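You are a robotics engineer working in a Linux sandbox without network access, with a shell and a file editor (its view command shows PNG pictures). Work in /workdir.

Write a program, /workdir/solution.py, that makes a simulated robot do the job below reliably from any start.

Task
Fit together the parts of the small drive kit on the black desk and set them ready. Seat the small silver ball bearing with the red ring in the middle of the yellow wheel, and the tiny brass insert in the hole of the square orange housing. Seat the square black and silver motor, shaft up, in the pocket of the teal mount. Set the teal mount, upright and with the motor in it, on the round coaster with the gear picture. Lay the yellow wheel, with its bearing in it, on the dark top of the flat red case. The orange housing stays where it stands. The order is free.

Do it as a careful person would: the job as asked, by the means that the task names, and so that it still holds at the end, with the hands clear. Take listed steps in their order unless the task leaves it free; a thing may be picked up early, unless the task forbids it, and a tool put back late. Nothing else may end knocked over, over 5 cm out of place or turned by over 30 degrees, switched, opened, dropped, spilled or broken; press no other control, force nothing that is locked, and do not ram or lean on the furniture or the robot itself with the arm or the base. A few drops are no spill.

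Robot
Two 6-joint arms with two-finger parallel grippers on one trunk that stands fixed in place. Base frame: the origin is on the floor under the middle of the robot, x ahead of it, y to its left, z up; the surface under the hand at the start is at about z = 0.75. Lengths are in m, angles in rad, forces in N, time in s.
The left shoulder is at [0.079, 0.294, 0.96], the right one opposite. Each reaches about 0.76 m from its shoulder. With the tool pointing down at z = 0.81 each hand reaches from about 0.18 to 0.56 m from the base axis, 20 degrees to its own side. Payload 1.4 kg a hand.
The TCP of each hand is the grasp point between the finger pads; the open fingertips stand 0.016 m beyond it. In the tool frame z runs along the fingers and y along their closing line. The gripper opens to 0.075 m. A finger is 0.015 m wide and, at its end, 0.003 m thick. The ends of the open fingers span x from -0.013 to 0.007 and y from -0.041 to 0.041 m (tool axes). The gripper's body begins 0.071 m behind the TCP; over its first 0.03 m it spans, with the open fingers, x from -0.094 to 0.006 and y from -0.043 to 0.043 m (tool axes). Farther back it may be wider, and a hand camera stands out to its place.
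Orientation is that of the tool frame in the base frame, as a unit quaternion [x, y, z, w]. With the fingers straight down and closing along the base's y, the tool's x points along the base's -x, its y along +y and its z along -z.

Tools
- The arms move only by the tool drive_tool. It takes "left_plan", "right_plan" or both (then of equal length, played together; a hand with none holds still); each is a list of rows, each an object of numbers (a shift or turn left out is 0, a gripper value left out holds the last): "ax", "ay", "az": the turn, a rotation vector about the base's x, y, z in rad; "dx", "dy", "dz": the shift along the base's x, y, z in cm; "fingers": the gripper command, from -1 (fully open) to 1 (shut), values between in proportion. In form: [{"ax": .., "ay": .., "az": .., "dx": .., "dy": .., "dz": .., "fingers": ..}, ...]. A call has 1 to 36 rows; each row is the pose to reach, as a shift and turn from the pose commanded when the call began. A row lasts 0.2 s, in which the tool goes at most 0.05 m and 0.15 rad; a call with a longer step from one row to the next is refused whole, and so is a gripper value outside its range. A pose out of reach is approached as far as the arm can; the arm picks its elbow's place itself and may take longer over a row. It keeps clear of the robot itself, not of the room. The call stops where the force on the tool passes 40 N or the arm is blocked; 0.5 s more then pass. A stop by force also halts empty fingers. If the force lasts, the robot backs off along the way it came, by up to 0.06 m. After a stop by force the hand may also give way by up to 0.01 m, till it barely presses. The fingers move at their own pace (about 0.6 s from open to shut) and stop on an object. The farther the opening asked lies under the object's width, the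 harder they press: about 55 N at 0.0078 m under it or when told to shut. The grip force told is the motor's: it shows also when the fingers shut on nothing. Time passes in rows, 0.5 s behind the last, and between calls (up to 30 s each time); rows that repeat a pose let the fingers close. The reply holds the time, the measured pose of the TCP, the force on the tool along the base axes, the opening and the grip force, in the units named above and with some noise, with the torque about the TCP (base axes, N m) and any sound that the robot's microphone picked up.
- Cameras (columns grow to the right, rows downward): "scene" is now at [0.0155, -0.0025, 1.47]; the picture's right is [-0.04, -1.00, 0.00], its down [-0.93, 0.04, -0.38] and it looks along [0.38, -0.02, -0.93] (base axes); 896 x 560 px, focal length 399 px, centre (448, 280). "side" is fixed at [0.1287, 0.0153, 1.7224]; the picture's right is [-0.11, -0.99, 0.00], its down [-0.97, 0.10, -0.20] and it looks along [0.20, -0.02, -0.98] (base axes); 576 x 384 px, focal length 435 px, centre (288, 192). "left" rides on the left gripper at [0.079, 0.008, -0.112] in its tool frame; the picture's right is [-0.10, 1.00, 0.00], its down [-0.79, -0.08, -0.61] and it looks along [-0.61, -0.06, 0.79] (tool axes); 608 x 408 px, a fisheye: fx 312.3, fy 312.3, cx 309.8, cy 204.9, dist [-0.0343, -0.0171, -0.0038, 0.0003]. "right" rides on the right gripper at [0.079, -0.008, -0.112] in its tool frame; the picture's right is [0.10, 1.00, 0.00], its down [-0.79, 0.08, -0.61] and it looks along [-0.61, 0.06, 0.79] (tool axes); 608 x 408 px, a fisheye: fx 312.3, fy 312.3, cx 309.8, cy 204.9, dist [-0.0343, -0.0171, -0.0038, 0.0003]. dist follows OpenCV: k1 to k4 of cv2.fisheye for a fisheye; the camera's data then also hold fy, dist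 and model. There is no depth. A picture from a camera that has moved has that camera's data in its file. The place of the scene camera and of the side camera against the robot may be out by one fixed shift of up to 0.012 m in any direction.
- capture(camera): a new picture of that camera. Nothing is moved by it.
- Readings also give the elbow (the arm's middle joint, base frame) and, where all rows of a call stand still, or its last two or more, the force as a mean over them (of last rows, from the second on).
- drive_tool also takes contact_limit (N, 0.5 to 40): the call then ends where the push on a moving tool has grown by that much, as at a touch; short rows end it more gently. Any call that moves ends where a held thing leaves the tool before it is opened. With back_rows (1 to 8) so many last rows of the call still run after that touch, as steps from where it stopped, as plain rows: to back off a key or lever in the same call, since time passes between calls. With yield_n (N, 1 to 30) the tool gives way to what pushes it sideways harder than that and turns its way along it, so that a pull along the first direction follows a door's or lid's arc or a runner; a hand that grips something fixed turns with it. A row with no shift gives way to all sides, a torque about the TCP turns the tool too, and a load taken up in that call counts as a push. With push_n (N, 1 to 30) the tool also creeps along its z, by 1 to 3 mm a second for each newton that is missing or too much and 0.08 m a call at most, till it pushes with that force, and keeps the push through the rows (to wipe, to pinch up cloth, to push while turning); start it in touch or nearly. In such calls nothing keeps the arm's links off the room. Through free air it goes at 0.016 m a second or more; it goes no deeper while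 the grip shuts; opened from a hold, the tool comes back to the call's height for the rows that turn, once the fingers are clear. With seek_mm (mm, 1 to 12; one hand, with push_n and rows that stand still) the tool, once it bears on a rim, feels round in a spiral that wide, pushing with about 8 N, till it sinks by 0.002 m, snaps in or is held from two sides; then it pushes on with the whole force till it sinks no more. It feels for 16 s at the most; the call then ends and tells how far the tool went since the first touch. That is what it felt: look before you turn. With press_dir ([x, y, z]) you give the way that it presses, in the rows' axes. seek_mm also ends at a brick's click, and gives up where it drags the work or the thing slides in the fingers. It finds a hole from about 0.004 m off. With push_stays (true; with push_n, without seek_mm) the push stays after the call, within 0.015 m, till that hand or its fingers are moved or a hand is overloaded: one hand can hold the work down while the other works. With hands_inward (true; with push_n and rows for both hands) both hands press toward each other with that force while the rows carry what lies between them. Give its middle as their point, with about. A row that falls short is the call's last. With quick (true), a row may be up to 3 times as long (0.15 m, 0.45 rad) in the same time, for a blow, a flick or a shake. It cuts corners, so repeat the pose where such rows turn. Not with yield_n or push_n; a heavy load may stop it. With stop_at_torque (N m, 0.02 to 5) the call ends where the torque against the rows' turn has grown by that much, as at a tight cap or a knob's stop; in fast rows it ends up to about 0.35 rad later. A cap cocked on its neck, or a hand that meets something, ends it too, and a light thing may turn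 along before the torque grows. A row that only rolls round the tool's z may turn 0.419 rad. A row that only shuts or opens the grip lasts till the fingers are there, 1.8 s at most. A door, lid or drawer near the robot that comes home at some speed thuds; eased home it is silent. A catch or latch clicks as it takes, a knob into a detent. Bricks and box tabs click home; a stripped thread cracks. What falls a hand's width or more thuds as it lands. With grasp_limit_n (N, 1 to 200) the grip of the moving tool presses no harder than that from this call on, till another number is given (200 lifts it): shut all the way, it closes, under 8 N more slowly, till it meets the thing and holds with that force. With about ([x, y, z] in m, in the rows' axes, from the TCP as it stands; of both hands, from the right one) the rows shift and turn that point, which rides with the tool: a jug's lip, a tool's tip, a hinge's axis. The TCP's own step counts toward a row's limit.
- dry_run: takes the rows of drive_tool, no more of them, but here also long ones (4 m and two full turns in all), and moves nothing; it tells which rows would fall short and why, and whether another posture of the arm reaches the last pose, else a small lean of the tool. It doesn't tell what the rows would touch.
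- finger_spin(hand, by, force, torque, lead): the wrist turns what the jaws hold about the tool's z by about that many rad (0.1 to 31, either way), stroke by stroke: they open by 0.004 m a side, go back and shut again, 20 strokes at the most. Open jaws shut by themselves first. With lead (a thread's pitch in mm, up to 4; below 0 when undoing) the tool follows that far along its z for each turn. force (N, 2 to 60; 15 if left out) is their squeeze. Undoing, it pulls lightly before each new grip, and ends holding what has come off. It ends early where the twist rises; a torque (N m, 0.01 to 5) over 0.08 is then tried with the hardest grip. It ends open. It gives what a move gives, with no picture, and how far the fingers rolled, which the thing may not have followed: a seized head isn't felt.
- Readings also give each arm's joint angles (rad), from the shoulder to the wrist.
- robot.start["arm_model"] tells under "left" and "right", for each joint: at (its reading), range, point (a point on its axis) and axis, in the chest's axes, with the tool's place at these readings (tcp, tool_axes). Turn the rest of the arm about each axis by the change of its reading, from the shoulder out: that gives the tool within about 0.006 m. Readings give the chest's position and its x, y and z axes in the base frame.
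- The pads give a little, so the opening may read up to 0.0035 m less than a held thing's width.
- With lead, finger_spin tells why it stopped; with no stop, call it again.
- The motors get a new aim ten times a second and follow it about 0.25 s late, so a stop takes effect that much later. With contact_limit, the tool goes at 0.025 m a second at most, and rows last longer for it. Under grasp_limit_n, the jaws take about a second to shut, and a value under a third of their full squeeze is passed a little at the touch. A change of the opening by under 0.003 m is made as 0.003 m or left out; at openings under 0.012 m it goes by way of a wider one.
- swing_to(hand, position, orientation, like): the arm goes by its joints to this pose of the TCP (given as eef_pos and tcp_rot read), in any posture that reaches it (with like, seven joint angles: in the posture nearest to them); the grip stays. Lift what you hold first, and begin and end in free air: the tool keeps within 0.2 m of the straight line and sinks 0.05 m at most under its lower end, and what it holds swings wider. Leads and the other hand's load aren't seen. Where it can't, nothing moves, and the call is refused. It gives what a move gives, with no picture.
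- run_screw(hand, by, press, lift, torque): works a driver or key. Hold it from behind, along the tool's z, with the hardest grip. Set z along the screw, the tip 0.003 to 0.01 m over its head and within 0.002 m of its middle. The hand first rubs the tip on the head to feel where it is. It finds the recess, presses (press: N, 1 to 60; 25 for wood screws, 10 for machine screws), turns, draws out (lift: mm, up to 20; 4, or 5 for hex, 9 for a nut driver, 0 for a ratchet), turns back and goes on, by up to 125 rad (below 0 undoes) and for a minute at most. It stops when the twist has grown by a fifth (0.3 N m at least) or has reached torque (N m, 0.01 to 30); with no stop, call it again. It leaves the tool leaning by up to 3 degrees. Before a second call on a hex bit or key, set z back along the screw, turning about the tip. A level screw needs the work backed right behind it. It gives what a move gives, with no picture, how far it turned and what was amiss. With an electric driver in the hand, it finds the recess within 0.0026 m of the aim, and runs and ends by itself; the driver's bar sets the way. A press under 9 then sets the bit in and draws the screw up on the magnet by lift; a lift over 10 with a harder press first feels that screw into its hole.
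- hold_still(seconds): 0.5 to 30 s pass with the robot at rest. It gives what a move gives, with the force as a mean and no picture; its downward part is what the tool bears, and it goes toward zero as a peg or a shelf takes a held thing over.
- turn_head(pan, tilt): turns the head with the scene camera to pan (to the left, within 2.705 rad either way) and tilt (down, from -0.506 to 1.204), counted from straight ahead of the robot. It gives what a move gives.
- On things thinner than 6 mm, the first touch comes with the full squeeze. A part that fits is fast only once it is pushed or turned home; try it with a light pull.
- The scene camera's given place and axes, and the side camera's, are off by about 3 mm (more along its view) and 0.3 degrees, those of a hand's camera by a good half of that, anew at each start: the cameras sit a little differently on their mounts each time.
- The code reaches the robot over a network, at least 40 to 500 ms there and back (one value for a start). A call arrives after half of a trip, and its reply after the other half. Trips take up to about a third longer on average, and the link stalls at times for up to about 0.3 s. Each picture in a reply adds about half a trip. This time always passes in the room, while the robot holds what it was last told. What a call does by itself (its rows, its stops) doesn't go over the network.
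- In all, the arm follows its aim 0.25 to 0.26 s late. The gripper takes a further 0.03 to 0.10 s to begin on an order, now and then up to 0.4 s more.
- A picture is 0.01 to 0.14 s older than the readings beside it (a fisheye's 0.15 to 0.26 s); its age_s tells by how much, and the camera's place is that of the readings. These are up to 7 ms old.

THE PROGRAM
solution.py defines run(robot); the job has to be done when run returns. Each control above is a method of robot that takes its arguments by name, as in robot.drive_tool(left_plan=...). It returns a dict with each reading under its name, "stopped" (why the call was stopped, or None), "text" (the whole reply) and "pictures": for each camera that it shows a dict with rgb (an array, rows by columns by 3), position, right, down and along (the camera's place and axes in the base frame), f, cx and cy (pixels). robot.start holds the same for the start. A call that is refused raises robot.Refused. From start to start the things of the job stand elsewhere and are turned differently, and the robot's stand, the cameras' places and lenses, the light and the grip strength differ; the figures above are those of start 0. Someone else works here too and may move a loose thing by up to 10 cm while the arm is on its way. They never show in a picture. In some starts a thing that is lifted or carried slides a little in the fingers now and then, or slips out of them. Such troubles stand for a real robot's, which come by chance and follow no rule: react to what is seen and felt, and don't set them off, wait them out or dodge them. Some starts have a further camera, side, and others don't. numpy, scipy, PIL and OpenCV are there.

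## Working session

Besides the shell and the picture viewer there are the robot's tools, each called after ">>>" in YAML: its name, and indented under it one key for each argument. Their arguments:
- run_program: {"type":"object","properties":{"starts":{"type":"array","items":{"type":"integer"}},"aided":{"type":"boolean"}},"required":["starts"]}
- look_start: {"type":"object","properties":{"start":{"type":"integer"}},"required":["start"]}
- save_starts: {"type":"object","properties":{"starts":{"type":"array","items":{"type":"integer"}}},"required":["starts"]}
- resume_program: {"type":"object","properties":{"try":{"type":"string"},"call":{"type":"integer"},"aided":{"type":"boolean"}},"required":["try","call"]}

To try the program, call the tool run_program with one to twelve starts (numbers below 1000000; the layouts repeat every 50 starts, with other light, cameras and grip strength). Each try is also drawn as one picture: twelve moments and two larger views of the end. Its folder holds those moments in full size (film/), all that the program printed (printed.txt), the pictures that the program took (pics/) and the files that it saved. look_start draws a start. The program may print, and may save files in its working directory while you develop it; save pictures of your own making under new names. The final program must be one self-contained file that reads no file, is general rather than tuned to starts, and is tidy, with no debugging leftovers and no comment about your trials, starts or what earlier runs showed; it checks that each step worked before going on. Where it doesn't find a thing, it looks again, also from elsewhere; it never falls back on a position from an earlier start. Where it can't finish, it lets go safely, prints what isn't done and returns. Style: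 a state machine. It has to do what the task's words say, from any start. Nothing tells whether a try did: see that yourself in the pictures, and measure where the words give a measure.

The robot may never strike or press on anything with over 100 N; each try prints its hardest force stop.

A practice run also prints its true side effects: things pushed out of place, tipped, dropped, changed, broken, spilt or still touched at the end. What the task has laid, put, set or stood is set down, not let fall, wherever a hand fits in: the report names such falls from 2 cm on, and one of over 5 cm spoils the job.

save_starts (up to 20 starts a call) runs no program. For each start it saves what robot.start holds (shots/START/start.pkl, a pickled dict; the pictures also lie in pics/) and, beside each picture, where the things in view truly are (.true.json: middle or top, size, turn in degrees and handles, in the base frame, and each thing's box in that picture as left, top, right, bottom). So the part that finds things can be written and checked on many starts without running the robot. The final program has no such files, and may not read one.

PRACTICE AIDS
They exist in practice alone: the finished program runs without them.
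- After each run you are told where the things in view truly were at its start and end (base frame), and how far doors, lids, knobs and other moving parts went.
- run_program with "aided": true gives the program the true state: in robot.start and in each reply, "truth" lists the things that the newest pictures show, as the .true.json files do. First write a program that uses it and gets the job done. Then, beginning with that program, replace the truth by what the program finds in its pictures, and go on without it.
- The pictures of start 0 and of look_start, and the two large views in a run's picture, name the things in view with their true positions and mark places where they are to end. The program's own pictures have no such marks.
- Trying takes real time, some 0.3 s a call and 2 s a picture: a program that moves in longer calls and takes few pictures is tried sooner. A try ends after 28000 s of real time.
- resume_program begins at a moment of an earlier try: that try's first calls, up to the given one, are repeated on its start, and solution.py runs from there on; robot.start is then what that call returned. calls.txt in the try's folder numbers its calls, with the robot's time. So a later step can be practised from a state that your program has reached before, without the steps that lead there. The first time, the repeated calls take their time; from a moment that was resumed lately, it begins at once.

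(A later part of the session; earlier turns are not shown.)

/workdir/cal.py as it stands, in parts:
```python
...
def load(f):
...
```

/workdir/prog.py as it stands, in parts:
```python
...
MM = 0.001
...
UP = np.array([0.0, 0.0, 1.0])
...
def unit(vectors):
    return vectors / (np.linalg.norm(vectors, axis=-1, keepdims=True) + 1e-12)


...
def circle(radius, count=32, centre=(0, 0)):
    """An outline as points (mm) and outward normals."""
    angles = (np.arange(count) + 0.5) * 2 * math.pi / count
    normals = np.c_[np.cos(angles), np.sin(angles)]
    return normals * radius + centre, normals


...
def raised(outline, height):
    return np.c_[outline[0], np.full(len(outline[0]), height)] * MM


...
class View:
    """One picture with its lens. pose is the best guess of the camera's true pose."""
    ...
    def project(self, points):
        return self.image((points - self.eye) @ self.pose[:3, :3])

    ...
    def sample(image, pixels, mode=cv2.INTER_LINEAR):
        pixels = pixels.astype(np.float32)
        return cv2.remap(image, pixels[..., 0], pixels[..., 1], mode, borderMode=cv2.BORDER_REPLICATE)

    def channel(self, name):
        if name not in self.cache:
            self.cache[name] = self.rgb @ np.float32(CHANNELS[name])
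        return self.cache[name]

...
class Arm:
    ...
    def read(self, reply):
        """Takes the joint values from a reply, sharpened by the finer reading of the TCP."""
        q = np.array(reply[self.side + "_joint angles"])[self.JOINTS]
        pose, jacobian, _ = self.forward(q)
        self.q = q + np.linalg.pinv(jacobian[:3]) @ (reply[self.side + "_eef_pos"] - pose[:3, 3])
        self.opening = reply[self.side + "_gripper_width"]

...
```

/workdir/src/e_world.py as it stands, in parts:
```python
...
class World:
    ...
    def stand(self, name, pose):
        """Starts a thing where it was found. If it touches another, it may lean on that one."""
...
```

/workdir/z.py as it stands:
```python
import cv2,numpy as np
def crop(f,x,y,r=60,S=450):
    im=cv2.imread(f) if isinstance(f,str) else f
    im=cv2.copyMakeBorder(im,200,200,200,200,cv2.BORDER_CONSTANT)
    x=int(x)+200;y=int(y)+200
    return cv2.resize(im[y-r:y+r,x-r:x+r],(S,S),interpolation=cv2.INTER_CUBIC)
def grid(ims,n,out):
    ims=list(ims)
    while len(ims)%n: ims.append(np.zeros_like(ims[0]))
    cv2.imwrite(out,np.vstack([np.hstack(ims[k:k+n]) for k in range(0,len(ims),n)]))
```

```bash
cd /workdir && export OMP_NUM_THREADS=1 OPENBLAS_NUM_THREADS=1 && cat > l3.py <<'E'
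import pickle,cv2,numpy as np,time
from prog import *
from z import grid as G
np.set_printoptions(precision=2,suppress=True,linewidth=200)
D=pickle.load(open('v/lamp.pkl','rb'))
def globe(view,R,Z,w,c):
    grid=np.stack(np.meshgrid(np.arange(.5,1,.004),np.arange(-.45,.2,.004),Z),-1).reshape(-1,3)
    sight=unit(grid-view.eye); across=unit(np.cross(sight,UP))
    ring=circle(1,32)[1]@np.stack([across,np.cross(sight,across)],1)
    inner,outer=(view.sample(view.channel('grey'),view.project(grid[:,None]+(R+k*MM)*ring)) for k in(-w,w))
    return np.tanh((inner-outer)/c).mean(1),grid
for R,w,c in((.11,5,15),(.111,7,15),(.111,7,8),(.111,5,6)):
  res=[]
  for d,p,T in D:
    v=View('scene',dict(p,rgb=cv2.imdecode(p['rgb'],1)))
    t=np.array([*T['mouse mat']['centre'][:2]])+[.253,-.555]
    s,g=globe(v,R,.928,w,c); k=s.argmax(); far=np.linalg.norm(g-g[k],axis=1)>.03
    res.append((s[k],s[far].max(),*(g[k,:2]-t)*1000))
  res=np.array(res); print(R,w,c,np.sort(res[:,0])[:5],np.sort(res[:,0]-res[:,1])[:4],res[:,2:].min(0),res[:,2:].max(0))
G([cv2.imdecode(D[k][1]['rgb'],1)[...,::-1][0:300,330:730] for k in np.argsort(res[:,0])[:3]],3,'v/a.png')
E
timeout 500 python l3.py
```

```text
0.11 5 15 [0.59 0.65 0.76 0.78 0.84] [0.06 0.15 0.2  0.22] [-3. -9.] [23.  7.]
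0.111 7 15 [0.57 0.66 0.77 0.79 0.84] [0.01 0.14 0.16 0.17] [-7. -9.] [213.  79.]
0.111 7 8 [0.62 0.74 0.86 0.87 0.93] [0.02 0.18 0.19 0.19] [-7. -9.] [213.  71.]
0.111 5 6 [0.61 0.78 0.88 0.89 0.94] [0.02 0.21 0.21 0.27] [-1. -9.] [23.  7.]
```

View /workdir/v/a.png

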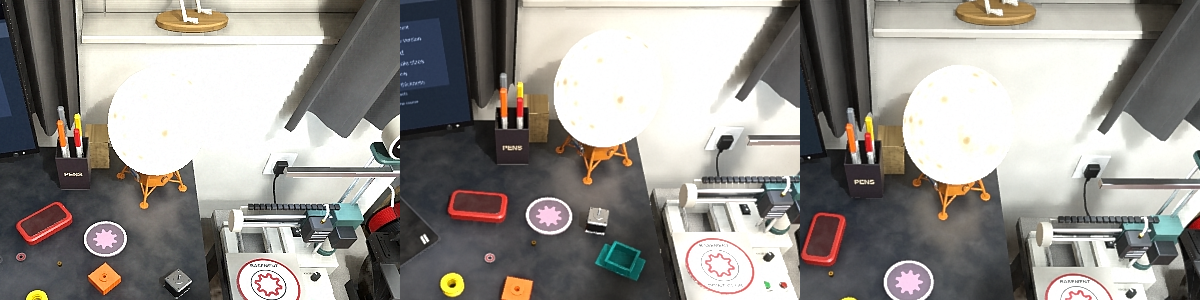

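```bash
cd /workdir && export OMP_NUM_THREADS=1 OPENBLAS_NUM_THREADS=1 && python - <<'E'
s=open('l3.py').read()
s=s.replace("    return np.tanh((inner-outer)/c).mean(1),grid","""    stand=view.sample(view.channel('orange'),view.project(grid[:,None]*(1-UP)+raised(circle(20,12),785)))
    return np.tanh((inner-outer)/c).mean(1)+(inner.min(1)/255+np.tanh(stand.mean(1)/50))/2,grid""").replace("((.11,5,15),(.111,7,15),(.111,7,8),(.111,5,6))","((.11,5,10),(.11,4,10))").replace("np.sort(res[:,0])[:5],","np.sort(res[:,0])[:5],res[:,1].max(),")
open('l3.py','w').write(s)
E
timeout 500 python l3.py
```

```text
0.11 5 10 [1.48 1.56 1.57 1.57 1.62] 1.1722443103790283 [0.47 0.49 0.49 0.53] [-3. -9.] [19.  7.]
0.11 4 10 [1.47 1.47 1.49 1.53 1.62] 1.1674915552139282 [0.41 0.42 0.53 0.53] [-1. -9.] [23.  7.]
```

```bash
cd /workdir; ls; wc -l src/*; cat ed.py; cat build.py; cat src/a_geometry.py
```

```text
V.pkl
a6.py
ba.py
build.py
cal.py
cam.py
cases.py
crop.py
dev.py
devtail.py
e1.py
e2.py
e3.py
e4.py
e5.py
ed.py
em.py
em2.py
exp.sh
fing.py
g1.py
g2.py
good_012.py
held.py
instr.py
j2.py
j3.py
j4.py
j5.py
j6.py
j7.py
joints.py
kin.py
l1.py
l2.py
l3.py
lg.py
m1.py
m10.py
m11.py
m12.pkl
m12.py
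m13.pkl
m13.py
m14.py
m2.py
m3.py
m4.py
m5.pkl
m5.py
m6.py
m7.py
m8.py
m9.py
motor_cases.pkl
p1.py
p2.py
p3.py
p4.py
p5.py
p6.py
p7.py
p8.py
pic.py
pics
prog.py
q1.py
q10.py
q11.py
q2.py
q3.py
q4.py
q5.py
q6.py
q7.py
q8.py
q9.py
r11.sh
replay.py
runs
shots
show.py
snap.py
solution.py
src
src_012
src_015
src_016
src_018
src_023
src_old007
start0
summ.py
sv.py
t10.py
t11.py
t12.py
t13.py
t14.py
t15.py
t16.py
t2.py
t3.py
t4.py
t5.py
t6.py
t7.py
t8.py
t9.py
t_search.py
tr.py
tv.sh
v
vis.py
x1.py
x2.py
x3.py
x4.py
x5.py
x6.py
x7.py
x8.py
z.py
  136 src/a_geometry.py
  194 src/b_things.py
  172 src/c_view.py
  140 src/d_arm.py
  334 src/e_world.py
  171 src/f_plan.py
  506 src/g_job.py
 1653 total
def sub(p,a,b):
    s=open(p).read(); assert s.count(a)==1,(p,a,s.count(a)); open(p,'w').write(s.replace(a,b))
def cut(p,a,b,new=''):
    s=open(p).read(); assert s.count(a)==1,(p,a,s.count(a)); i=s.index(a); j=s.index(b,i); open(p,'w').write(s[:i]+new+s[j:])
A,B,C,D,E,F,G=['/workdir/src/'+n+'.py' for n in 'a_geometry b_things c_view d_arm e_world f_plan g_job'.split()]
import glob,sys
s='\n\n\n'.join(open(f).read().strip() for f in sorted(glob.glob('src/[a-z]_*.py')))+'\n'
open('prog.py','w').write(s)
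if 'final' not in sys.argv: s+='\n\n#DEVTAIL\n'+open('instr.py').read()+open('devtail.py').read()
open('solution.py' if len(sys.argv)>1 else '/dev/null','w').write(s)
"""Fits the drive kit together and sets it ready.

The head camera finds the things. A Kalman filter matches edge models of them to every
picture and so learns where they are, where the hands truly are and how a part sits in the
fingers. A state machine (class Job) takes each part to its place and checks every step.
"""
import contextlib
import math
from collections import namedtuple

import cv2
import numpy as np
from scipy.ndimage import gaussian_filter1d
from scipy.spatial import ConvexHull
from scipy.spatial.transform import Rotation

MM = 0.001
DESK = 0.75
HOVER = 92 * MM
UP = np.array([0.0, 0.0, 1.0])
SIDES = ("left", "right")


# ------------------------------------------------------------------------------ geometry

def skew(v):
    return np.array([[0, -v[2], v[1]], [v[2], 0, -v[0]], [-v[1], v[0], 0]])


def unit(vectors):
    return vectors / (np.linalg.norm(vectors, axis=-1, keepdims=True) + 1e-12)


def turn(vector):
    return Rotation.from_rotvec(vector).as_matrix()


def turn_between(a, b):
    """The rotation vector that takes pose a to pose b, in base axes."""
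    return Rotation.from_matrix(b[..., :3, :3] @ np.swapaxes(a[..., :3, :3], -1, -2)).as_rotvec()


def frame(rotation, place):
    """4x4 poses from rotations and places."""
    rotation, place = np.asarray(rotation), np.asarray(place)
    pose = np.zeros(np.broadcast(rotation[..., 0, 0], place[..., 0]).shape + (4, 4))
    pose[..., :3, :3], pose[..., :3, 3], pose[..., 3, 3] = rotation, place, 1
    return pose


def upright(place, yaw=0.0):
    return frame(turn(np.multiply.outer(yaw, UP)), place)


def leaning(place, axis):
    """The pose at a place whose z is tipped straight over to the axis."""
    return frame(turn(unit(np.cross(UP, axis)) * math.acos(min(axis[2], 1))), place)


def shifted(pose, shift):
    return frame(pose[..., :3, :3], pose[..., :3, 3] + shift)


def mapped(pose, points):
    return points @ np.swapaxes(pose[..., :3, :3], -1, -2) + pose[..., None, :3, 3]


def yaw_of(pose):
    """The turn about the vertical of a thing, or the heading of a hand."""
    return math.atan2(-pose[0, 1], pose[1, 1])


def wrapped(angle, period=2 * math.pi):
    return (angle + period / 2) % period - period / 2


def tool_axes(heading, tilt):
    """Fingers down, their tips swung forward by tilt about the level closing line."""
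    return turn(np.multiply.outer(heading, UP)) @ turn([0, -tilt, 0]) @ np.diag([-1.0, 1.0, -1.0])


def between(a, b, count):
    """Poses on the straight way from a to b, with b as the last."""
    share = np.arange(1, count + 1)[:, None] / count
    return frame(turn(share * turn_between(a, b)) @ a[:3, :3], a[:3, 3] + share * (b - a)[:3, 3])


def circle(radius, count=32, centre=(0, 0)):
    """An outline as points (mm) and outward normals."""
    angles = (np.arange(count) + 0.5) * 2 * math.pi / count
    normals = np.c_[np.cos(angles), np.sin(angles)]
    return normals * radius + centre, normals


def rectangle(half_x, half_y, count=8, corner=3):
    points, normals = [], []
    for out, half, nx, ny in ((half_x, half_y, 1, 0), (half_y, half_x, 0, 1),
                              (half_x, half_y, -1, 0), (half_y, half_x, 0, -1)):
        along = np.linspace(corner - half, half - corner, count)
        points.append(np.c_[nx * out - ny * along, ny * out + nx * along])
        normals.append(np.tile([float(nx), float(ny)], (count, 1)))
    return np.vstack(points), np.vstack(normals)


def joined(outlines):
    return tuple(np.vstack(column) for column in zip(*outlines))


def raised(outline, height):
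    return np.c_[outline[0], np.full(len(outline[0]), height)] * MM


class Solid:
    """The convex hull of some corners."""

    def __init__(self, corners):
        self.corners = corners
        planes = np.unique(ConvexHull(corners).equations.round(7), axis=0)
        self.normals, self.offsets = planes[:, :3].T, -planes[:, 3]

    def distance(self, pose, points):
        return ((points - pose[:3, 3]) @ pose[:3, :3] @ self.normals - self.offsets).max(-1)

    def entry(self, pose, eye, points, margin):
        """Where rays from the eye (0) through the points (1) enter it; inf if they miss."""
        origin = (eye - pose[:3, 3]) @ pose[:3, :3]
        rate = (points - eye) @ pose[:3, :3] @ self.normals
        share = (self.offsets + margin - origin @ self.normals) / np.where(np.abs(rate) < 1e-12, 1e-12, rate)
        first, last = np.where(rate < 0, share, 0).max(1), np.where(rate >= 0, share, 9).min(1)
        return np.where(first < last, first, np.inf)


def prism(outline, bottom, top):
    return Solid(np.vstack([raised(outline, bottom), raised(outline, top)]))
```

```bash
cd /workdir; for f in src/b_*.py src/c_*.py; do echo "#### $f"; cat $f; done
```

```text
#### src/b_things.py
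# ---------------------------------------------------------------------------- the things

CHANNELS = {"yellow": (0.5, 0.5, -1), "orange": (1, 0, -1), "teal": (-1, 0.5, 0.5),
            "red": (1, -0.5, -0.5), "grey": (0.33, 0.34, 0.33), "warm": (0.7, 0.3, 0), "rust": (1, -1, 0)}
FAR, ALL, NEAR = -1, 0, 1

# An edge is a level outline (mm). Its inside is brighter (sign 1), darker (-1) or either
# (0) in its channel. It shows on the side far from the camera, on the near side or all round. It counts
# "always", from "close" by or from "afar", while the thing is "empty", or while it is "apart"
# from its host or "at" it, since bare metal mirrors what is round it.
Edge = namedtuple("Edge", "outline height channel sign side when", defaults=("always",))


class Shape:
    """A thing's model: convex solids, edges, a patch of known colour and its symmetry.

    The plainer a thing is, the more a search insists on bare surface round it.
    """

    CANDIDATES = 8

    def __init__(self, solids, edges, patch, colour, period=0.0, plainness=0.4):
        self.solids = [prism(*body) for body in solids]
        self.base = raised(solids[0][0], 0)
        self.radius = np.hypot(*self.base[:, :2].T).max()
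        steps = np.linspace(-self.radius, self.radius, 41)
        grid = np.stack(np.meshgrid(steps, steps, 0), -1).reshape(-1, 3)
        self.sole = grid[self.solids[0].distance(np.eye(4), grid + 1 * MM * UP) < 0]
        self.top = patch[1] * MM
        self.patch = raised(*patch)
        self.colour = unit(np.array(colour))
        self.period, self.plainness = period, plainness
        self.edges = edges
        self.points = np.vstack([raised(edge.outline, edge.height) for edge in edges])
        self.normals = np.pad(np.vstack([edge.outline[1] for edge in edges]), ((0, 0), (0, 1)))
        self.group = np.repeat(np.arange(len(edges)), [len(edge.outline[0]) for edge in edges])
        self.channel, self.sign, self.side, self.when = (
            np.array(column)[self.group] for column in list(zip(*edges))[2:])

    def spots(self, above, pitch):
        """How much the thing seems to be at each place of a picture from straight above; under 0 if not."""
        width = 0.6 * self.radius / pitch
        return cv2.GaussianBlur(above, (0, 0), width) - cv2.GaussianBlur(above, (0, 0), 2 * width) - 1

    def likeness(self, view, pose):
        """How well the picture's colours agree with the thing at this pose (0 to 1)."""
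        colours = view.colours(mapped(pose, self.patch))
        angles = np.arccos(np.minimum(unit(colours) @ self.colour, 1))
        return 1 / (1 + (np.quantile(angles, 0.4) / 0.3) ** 4)

    def fills(self, view, pose):
        """Whether the thing is in its seat, which has much the same outline when it is empty."""
        return self.likeness(view, pose) > 0.1


class Insert(Shape):
    """Its brass is yellower than the housing round it; the empty hole is not."""

    def fills(self, view, pose):
        own, around = (view.colours(mapped(pose, points)) + 5 for points in (self.patch, raised(circle(8.5, 16), 3.5)))
        return np.median(own[:, 1] / own[:, 0]) > 1.05 * np.median(around[:, 1] / around[:, 0])


class Motor(Shape):
    """It has no colour to go by, but an even top with a shaft in it, and black sides."""

    CANDIDATES = 24

    def spots(self, above, pitch):
        shade = np.log(cv2.GaussianBlur(above, (0, 0), 0.5) + 10)
        slope = np.hypot(cv2.Sobel(shade, -1, 1, 0), cv2.Sobel(shade, -1, 0, 1))
        radii = np.hypot(*np.mgrid[-15:16, -15:16]) * pitch / MM
        rings = [(radii >= inner) & (radii <= outer) for inner, outer in ((20, 26), (12, 17), (0, 8))]
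        kernel = sum(weight * ring / ring.sum() for weight, ring in zip((1, -1, 0.5), rings))
        return cv2.filter2D(slope / (slope + 0.24), -1, kernel) - 0.3

    def likeness(self, view, pose):
        def shades(points):
            return np.log(view.colours(mapped(pose, points)).mean(-1) + 10)

        top = shades(self.patch)
        uneven = np.quantile(np.abs(top - np.median(top)), 0.75)
        facing = MOTOR_SIDES[1] @ pose[:3, :2].T @ unit(view.eye - pose[:3, 3]) > 0.15
        side = min(np.median(shades(raised(MOTOR_SIDES, height)[facing])) for height in (18, 27)) if facing.any() else 0
        black = 1 / (1 + math.exp(5 * (side - np.median(top) + 0.65))) if facing.any() else 0.7
        return super().likeness(view, pose) * black / (1 + (uneven / 0.4) ** 4)


def box(half_x, half_y):
    return rectangle(half_x, half_y, 7, 0)


MOTOR_SIDES = rectangle(21.1, 21.1, 10, 5)
SCREW_HOLES = joined([circle(1.15, 5, (x, y)) for x in (-15.5, 15.5) for y in (-15.5, 15.5)])

SHAPES = {
    "coaster": Shape(
        [(circle(50, 16), 0, 8)],
        [Edge(circle(49.9, 40), 8.2, "grey", 1, FAR), Edge(circle(44.4, 40), 7.8, "grey", -1, ALL)],
        (circle(47, 16), 8), (1, 0.97, 1), plainness=1),
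    "mount": Shape(
        [(box(45, 28), 0, 4), (box(28, 28), 4, 25)],
        [Edge(rectangle(27.85, 27.85), 24.7, "teal", 1, FAR),
         Edge(rectangle(44.8, 27.8, 12), 3.0, "teal", 1, FAR),
         Edge(rectangle(44.9, 28, 12), 1.6, "teal", 1, NEAR),
         Edge(rectangle(22.9, 22.9), 24.3, "teal", -1, ALL)],
        (rectangle(25.5, 25.5, 4), 25), (0.2, 1, 1), math.pi),
    "wheel": Shape(
        [(circle(22, 16), 0, 16)],
        [Edge(circle(22.1), 15.9, "yellow", 1, FAR), Edge(circle(21.7), 0, "yellow", 1, NEAR),
         Edge(circle(11.85, 24), 16, "warm", -1, ALL, "empty")],
        (circle(17, 12), 16), (1, 0.92, 0.17)),
    "housing": Shape(
        [(box(25, 25), 0, 20), (circle(11, 16), 20, 23.5)],
        [Edge(rectangle(25.27, 25.27), 20, "orange", 1, FAR),
         Edge(rectangle(25.06, 25.06), -0.2, "orange", 1, NEAR),
         Edge(circle(5.68, 20), 23.4, "warm", -1, ALL, "empty")],
        (rectangle(18, 18, 4), 20), (1, 0.5, 0.17), math.pi / 2),
    "case": Shape(
        [(box(62, 35), 0, 20)],
        [Edge(rectangle(62.9, 35.4, 8, 15), 16.3, "red", 1, FAR),
         Edge(rectangle(62.5, 34.9, 8, 15), 2.5, "red", 1, NEAR),
         Edge(rectangle(52.6, 26, 8, 12), 20.8, "red", -1, ALL)],
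        (rectangle(57, 30, 4, 15), 19), (1, 0.25, 0.25), math.pi),
    "motor": Motor(
        [(box(21, 21), 0, 34.4), (box(17, 17), 34.4, 38), (circle(2.5, 8), 38, 60)],
        [Edge(MOTOR_SIDES, 34.7, "grey", 1, ALL, "afar"), Edge(MOTOR_SIDES, 34.7, "grey", 0, ALL, "close"),
         Edge(MOTOR_SIDES, 6.7, "grey", -1, NEAR, "close"), Edge(MOTOR_SIDES, 2.6, "grey", 1, NEAR, "close"),
         Edge(circle(11, 28), 38, "grey", 0, NEAR, "close"), Edge(SCREW_HOLES, 38.7, "grey", -1, ALL, "close")],
        (circle(15, 32), 38), (1, 1, 1), math.pi / 2, plainness=0.6),
    "bearing": Shape(
        [(circle(11, 16), 0, 7)],
        [Edge(circle(8.6, 24), 6.8, "red", 1, ALL), Edge(circle(5.65, 16), 6.8, "red", -1, ALL, "close"),
         Edge(circle(11.1, 24), 6.9, "grey", 1, ALL, "apart"), Edge(circle(3.55, 12), 6.9, "grey", -1, ALL, "apart"),
         Edge(circle(10.9, 24), 6.9, "yellow", -1, ALL, "at")],
        (circle(7.1, 12), 7), (1, 0.5, 0.5), plainness=3),
    "insert": Insert(
        [(circle(4.4, 16), 0, 9)],
        [Edge(circle(4.6, 20), 8.7, "orange", 1, ALL, "apart"), Edge(circle(4.4, 28), 8.9, "rust", -1, ALL, "at")],
        (circle(3, 8), 9), (1, 0.75, 0.35), plainness=3),
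}

# How a part is gripped: its width, the height of the fingertips over its foot and how far that
# may be off, and its weight (N).
Grip = namedtuple("Grip", "width tips leeway weight")
GRIPS = {"insert": Grip(9 * MM, 3.4 * MM, 1.3 * MM, 0.0), "bearing": Grip(22 * MM, 3.1 * MM, 1.1 * MM, 0.1),
         "motor": Grip(42 * MM, 23 * MM, 3 * MM, 2.5), "wheel": Grip(44 * MM, 4 * MM, 3.5 * MM, 0.3),
         "mount": Grip(56 * MM, 9 * MM, 3 * MM, 0.4)}

# Where a part goes: the heights of the host's mouth and seat and how far off it may come down.
# A step without a host takes the part to a spot on the desk.
Step = namedtuple("Step", "part host mouth seat play spot", defaults=((0, 0, 0),))
STEPS = (Step("insert", "housing", 23.5 * MM, 20 * MM, 0.9 * MM),
         Step("bearing", "wheel", 16 * MM, 12.5 * MM, 0.7 * MM),
         Step("motor", "mount", 25 * MM, 5 * MM, 1.2 * MM),
         Step("wheel", "case", 20 * MM, 20 * MM, 3 * MM),
         Step("mount", "coaster", 8 * MM, 8 * MM, 3 * MM))
GOALS = {step[:2]: step for step in STEPS}
HOSTS = {step.part: step.host for step in STEPS if step.seat < step.mouth}


# ------------------------------------------------------------------------------ the hand

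OPEN = 75 * MM
TIP = np.array([1.5, 0, 16]) * MM
TIP_HALF = 5.5 * MM
CAMERA_PLACES = {"left": MM * np.array([79, 7.8, -112.3]), "right": MM * np.array([79, -7.8, -112.3])}

# One finger in the tool frame (mm), y counted from its pad.
FINGER_OUTLINE = MM * np.array([
    (-7.4, 0, 12.2), (-11.4, 0, 8.2), (-16.2, 0, 2.2), (-21.7, 0, -5.8), (-27, 0, -13.8),
    (-31.9, 0, -21.8), (-37, 0, -29.8), (-43.6, 0, -37.8), (7.4, 1.4, 12.2), (7.4, 2.7, 8.2),
    (7.4, 3.8, 2.2), (7.4, 5.2, -5.8), (7.4, 6.8, -13.8), (7.4, 10, -21.8), (7.4, 13.3, -29.8),
    (7.4, 16.6, -37.8), (7.4, 20, -45.8), (3.4, 0, 14.5), (-0.6, 0, 14.8)])
FINGER_SKIN = MM * np.array([
    (x, y, z) for z, back, thick in ((16, -4, 3), (8, -11, 4), (0, -18, 5), (-10, -25, 6), (-22, -32, 10),
                                     (-34, -41, 15), (-46, -50, 20), (-60, -60, 22))
    for x in np.linspace(back, 7.4, 2 + (7 - back) // 12) for y in (0, thick)])
FINGER_SOLIDS = [Solid(FINGER_SKIN * [1, sign, 1]) for sign in (1, -1)]
PALM_SOLID = Solid(MM * np.array([(x, y, z) for x in (-94, 8) for y in (-50, 50) for z in (-62, -140)]))

# Balls (x, y, z, radius) that cover the gripper's body, the wrist and the camera on its stalk.
HAND_BALLS = MM * np.array(
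    [(x, y, -86, 16) for x in (-80, -56, -32, -8) for y in (-36, -12, 12, 36)]
    + [(-44, 0, -130, 48), (-44, 0, -186, 48), (85, 0, -120, 28), (55, 0, -120, 14), (28, 0, -120, 14)])
CUBE = np.array([(x, y, z) for x in (-1, 1) for y in (-1, 1) for z in (-1, 1)])
HAND_SOLID = Solid((HAND_BALLS[:, None, :3] + HAND_BALLS[:, None, 3:] * CUBE).reshape(-1, 3))


def both_fingers(points, opening):
    one = points + [0, opening / 2, 0]
    return np.vstack([one, one * [1, -1, 1]])


#### src/c_view.py
# ------------------------------------------------------------------------------ pictures

Outline = namedtuple("Outline", "index points pixels normals share")
STEEP = math.sin(math.radians(33))


class View:
    """One picture with its lens. pose is the best guess of the camera's true pose."""

    BORDER = 130

    def __init__(self, camera, picture):
        self.camera = camera
        self.rgb = picture["rgb"].astype(np.float32)
        self.size = np.array(self.rgb.shape[1::-1])
        axes = Rotation.from_matrix(np.array([picture[key] for key in ("right", "down", "along")]).T)
        self.told = self.pose = frame(axes.as_matrix(), picture["position"])
        self.focal = np.array([picture["f"], picture.get("fy", picture["f"])])
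        self.centre = np.array([picture["cx"], picture["cy"]]) - 0.5
        self.fisheye = np.r_[1, picture["dist"]][::-1] if picture.get("model") == "fisheye" else None
        self.blocks = []
        self.cache = {}

    @property
    def eye(self):
        return self.pose[:3, 3]

    def image(self, points):
        """Pixels of points given in the camera's frame."""
        if self.fisheye is None:
            return points[..., :2] / np.maximum(points[..., 2:], 1e-3) * self.focal + self.centre
        off = np.hypot(points[..., 0], points[..., 1]) + 1e-12
        angle = np.minimum(np.arctan2(off, points[..., 2]), 1.35)
        bent = angle * np.polyval(self.fisheye, angle ** 2)
        return points[..., :2] * (bent / off)[..., None] * self.focal + self.centre

    def project(self, points):
        return self.image((points - self.eye) @ self.pose[:3, :3])

    def inside(self, pixels):
        ok = ((pixels > 3) & (pixels < self.size - 4)).all(-1)
        return ok if self.fisheye is None else ok & (np.linalg.norm(pixels - self.centre, axis=-1) < 292)

    def jacobian(self, points):
        """Pixels per metre that the points move: (points, 2, 3)."""
        return np.moveaxis(self.project(points + 1e-5 * np.eye(3)[:, None]) - self.project(points), 0, 2) / 1e-5

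    def scale(self, point):
        return self.focal[0] / np.linalg.norm(point - self.eye)

    @staticmethod
    def sample(image, pixels, mode=cv2.INTER_LINEAR):
        pixels = pixels.astype(np.float32)
        return cv2.remap(image, pixels[..., 0], pixels[..., 1], mode, borderMode=cv2.BORDER_REPLICATE)

    def channel(self, name):
        if name not in self.cache:
            self.cache[name] = self.rgb @ np.float32(CHANNELS[name])
        return self.cache[name]

    def directions(self, name, blur):
        """The channel's gradient, squashed to about unit length on a clear edge."""
        if (name, blur) not in self.cache:
            smooth = cv2.GaussianBlur(self.channel(name), (0, 0), blur)
            slope = np.dstack([cv2.Sobel(smooth, -1, 1, 0), cv2.Sobel(smooth, -1, 0, 1)]) / 8
            slope /= np.linalg.norm(slope, axis=2, keepdims=True) + 2.7 / blur
            self.cache[name, blur] = np.pad(slope, ((self.BORDER,) * 2, (self.BORDER,) * 2, (0, 0)))
        return self.cache[name, blur]

    def outline(self, shape, pose, others, conditions):
        """The edge points of a thing at this pose that the picture should show."""
        points, normals = mapped(pose, shape.points), shape.normals @ pose[:3, :3].T
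        sight = unit(self.eye - points)
        rim = shape.side != ALL
        ok = ~rim | ((normals * sight).sum(1) * shape.side > 0.15 * (shape.side == NEAR))
        conditions = ["always", "close" if self.scale(pose[:3, 3]) > 1 / MM else "afar", *conditions]
        ok &= np.isin(shape.when, conditions) & (sight @ pose[:3, 2] > 0.2)
        beside = points + 2 * MM * np.where(rim[:, None], normals, sight)
        for solid in shape.solids:
            hit = solid.entry(pose, self.eye, beside, -0.3 * MM)
            ok &= np.where(shape.side == FAR, np.isinf(hit), hit > 1)
        unhidden = max(1, ok.sum())
        pixels = self.project(points)
        ok &= self.inside(pixels)
        for solid, where in list(others) + self.blocks:
            if ok.any():
                ok[ok] = solid.entry(where, self.eye, points[ok], 0.7 * MM) > 1
        points, normals, pixels = points[ok], normals[ok], pixels[ok]
        along = self.project(points + np.cross(pose[:3, 2], normals) * 1e-4) - pixels
        across = unit(along[:, ::-1] * [-1, 1])
        across *= np.sign(((self.project(points + normals * 1e-4) - pixels) * across).sum(1))[:, None]
        return Outline(np.flatnonzero(ok), points, pixels, across, ok.sum() / unhidden)

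    def slide(self, shape, outline, reach, blur=0.9):
        """The best score (0 to 1) of the outline when slid by up to reach pixels, and that shift."""
        reach = int(min(reach, self.BORDER))
        score = np.zeros((2 * reach + 1, 2 * reach + 1), np.float32)
        corners = np.rint(outline.pixels).astype(int) + self.BORDER - reach
        for (u, v), normal, k in zip(corners, outline.normals.astype(np.float32), outline.index):
            fall = self.directions(shape.channel[k], blur)[v:v + 2 * reach + 1, u:u + 2 * reach + 1] @ -normal
            score += fall * int(shape.sign[k]) if shape.sign[k] else np.abs(fall)
        _, best, _, place = cv2.minMaxLoc(score)
        return best / len(corners), np.array(place) - reach

    def edges(self, shape, outline, reach):
        """How far along its normal each point's edge lies (pixels), and how strong it is."""
        steps = np.arange(-reach - 2.5, reach + 2.51, 0.25)
        lines = outline.pixels[:, None] + outline.normals[:, None] * steps[:, None]
        along = outline.normals[:, None, ::-1] * [-1, 1]
        profile = np.zeros(lines.shape[:2], np.float32)
        channels = shape.channel[outline.index]
        for name in set(channels):
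            own = channels == name
            for aside in (-0.7, 0, 0.7):
                profile[own] += self.sample(self.channel(name), lines[own] + aside * along[own], cv2.INTER_CUBIC) / 3
        fall, sign = -4 * gaussian_filter1d(profile, 2.6, order=1, mode="nearest"), shape.sign[outline.index, None]
        fall = np.where(sign, fall * sign, np.abs(fall))
        middle, steps = fall[:, 1:-1], steps[1:-1]
        peak = (middle > fall[:, :-2]) & (middle >= fall[:, 2:]) & (np.abs(steps) <= reach) & (middle > 2.5)
        merit = peak * np.sqrt(np.abs(middle)) / (1 + (steps / (0.6 * reach)) ** 2)
        best, found = merit.argmax(1), merit.max(1) > 0
        before, top, after = (fall[np.arange(len(best)), best + k] for k in range(3))
        offset = steps[best] + 0.125 * (before - after) / np.minimum(before - 2 * top + after, -1e-6)
        return offset * found, top * found

    def colours(self, points):
        return self.sample(self.rgb, self.project(points)[None])[0] + 1

    def uncovered(self, others):
        """A mask of the picture without the hand and the other things."""
        mask = self.inside(np.dstack(np.meshgrid(*map(np.arange, self.size)))).astype(np.uint8)
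        for solid, where in others + self.blocks:
            pixels = self.project(mapped(where, solid.corners))
            if self.inside(pixels).any():
                cv2.fillConvexPoly(mask, cv2.convexHull(np.rint(pixels).astype(np.int32)), 0)
        return cv2.erode(mask, np.ones((5, 5)))

    def blobs(self, shape, centre, reach, others):
        """Places on the level of centre, within reach, where a spot of the thing's size stands out.

        Each comes with a merit (0 to 1) that is high where bare surface lies all round it.
        """
        pitch = min(2 * MM, shape.radius / 4)
        steps = np.arange(-reach, reach, pitch)
        grid = np.stack(np.meshgrid(centre[0] + steps, centre[1] + steps, centre[2]), -1)[:, :, 0]
        pixels, mask = self.project(grid + UP * shape.top), self.uncovered(others)
        shown = (self.sample(mask, pixels, cv2.INTER_NEAREST) > 0) & (unit(self.eye - grid)[..., 2] > STEEP)
        if not shown.any():
            return []
        surface = np.median(self.sample(self.rgb, pixels)[shown], axis=0) + 1
        above = self.sample(self.channel(shape.edges[0].channel), pixels)
        above[~shown] = np.median(above[shown])
        spot = shape.spots(above, pitch)
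        peaks = (spot == cv2.dilate(spot, np.ones((7, 7)))) & (spot > 0) & shown
        if not peaks.any():
            return []
        places, ring = grid[peaks], raised(circle(shape.radius / MM + 5, 24), 0)
        beyond = (places - self.eye) @ ring.T > 0
        around = self.project(places[:, None] + ring + beyond[..., None] * UP * shape.top)
        colours, free = self.sample(self.rgb, around), self.sample(mask, around, cv2.INTER_NEAREST)
        gain = colours.sum(-1) / surface.sum()
        plain = (gain < 1.7) & (np.linalg.norm(colours - gain[..., None] * surface, axis=-1) < 16)
        bare = (plain * free).sum(1) / np.maximum(free.sum(1), 6)
        merit = bare ** shape.plainness
        return [(places[k], merit[k]) for k in np.argsort(-spot[peaks] * merit)]

    def contrast(self):
        smooth = cv2.GaussianBlur(np.log(self.rgb + 10), (0, 0), 0.8)
        slope = np.sqrt((cv2.Sobel(smooth, -1, 1, 0) ** 2 + cv2.Sobel(smooth, -1, 0, 1) ** 2).mean(2))
        return slope / (slope + 0.5)
```

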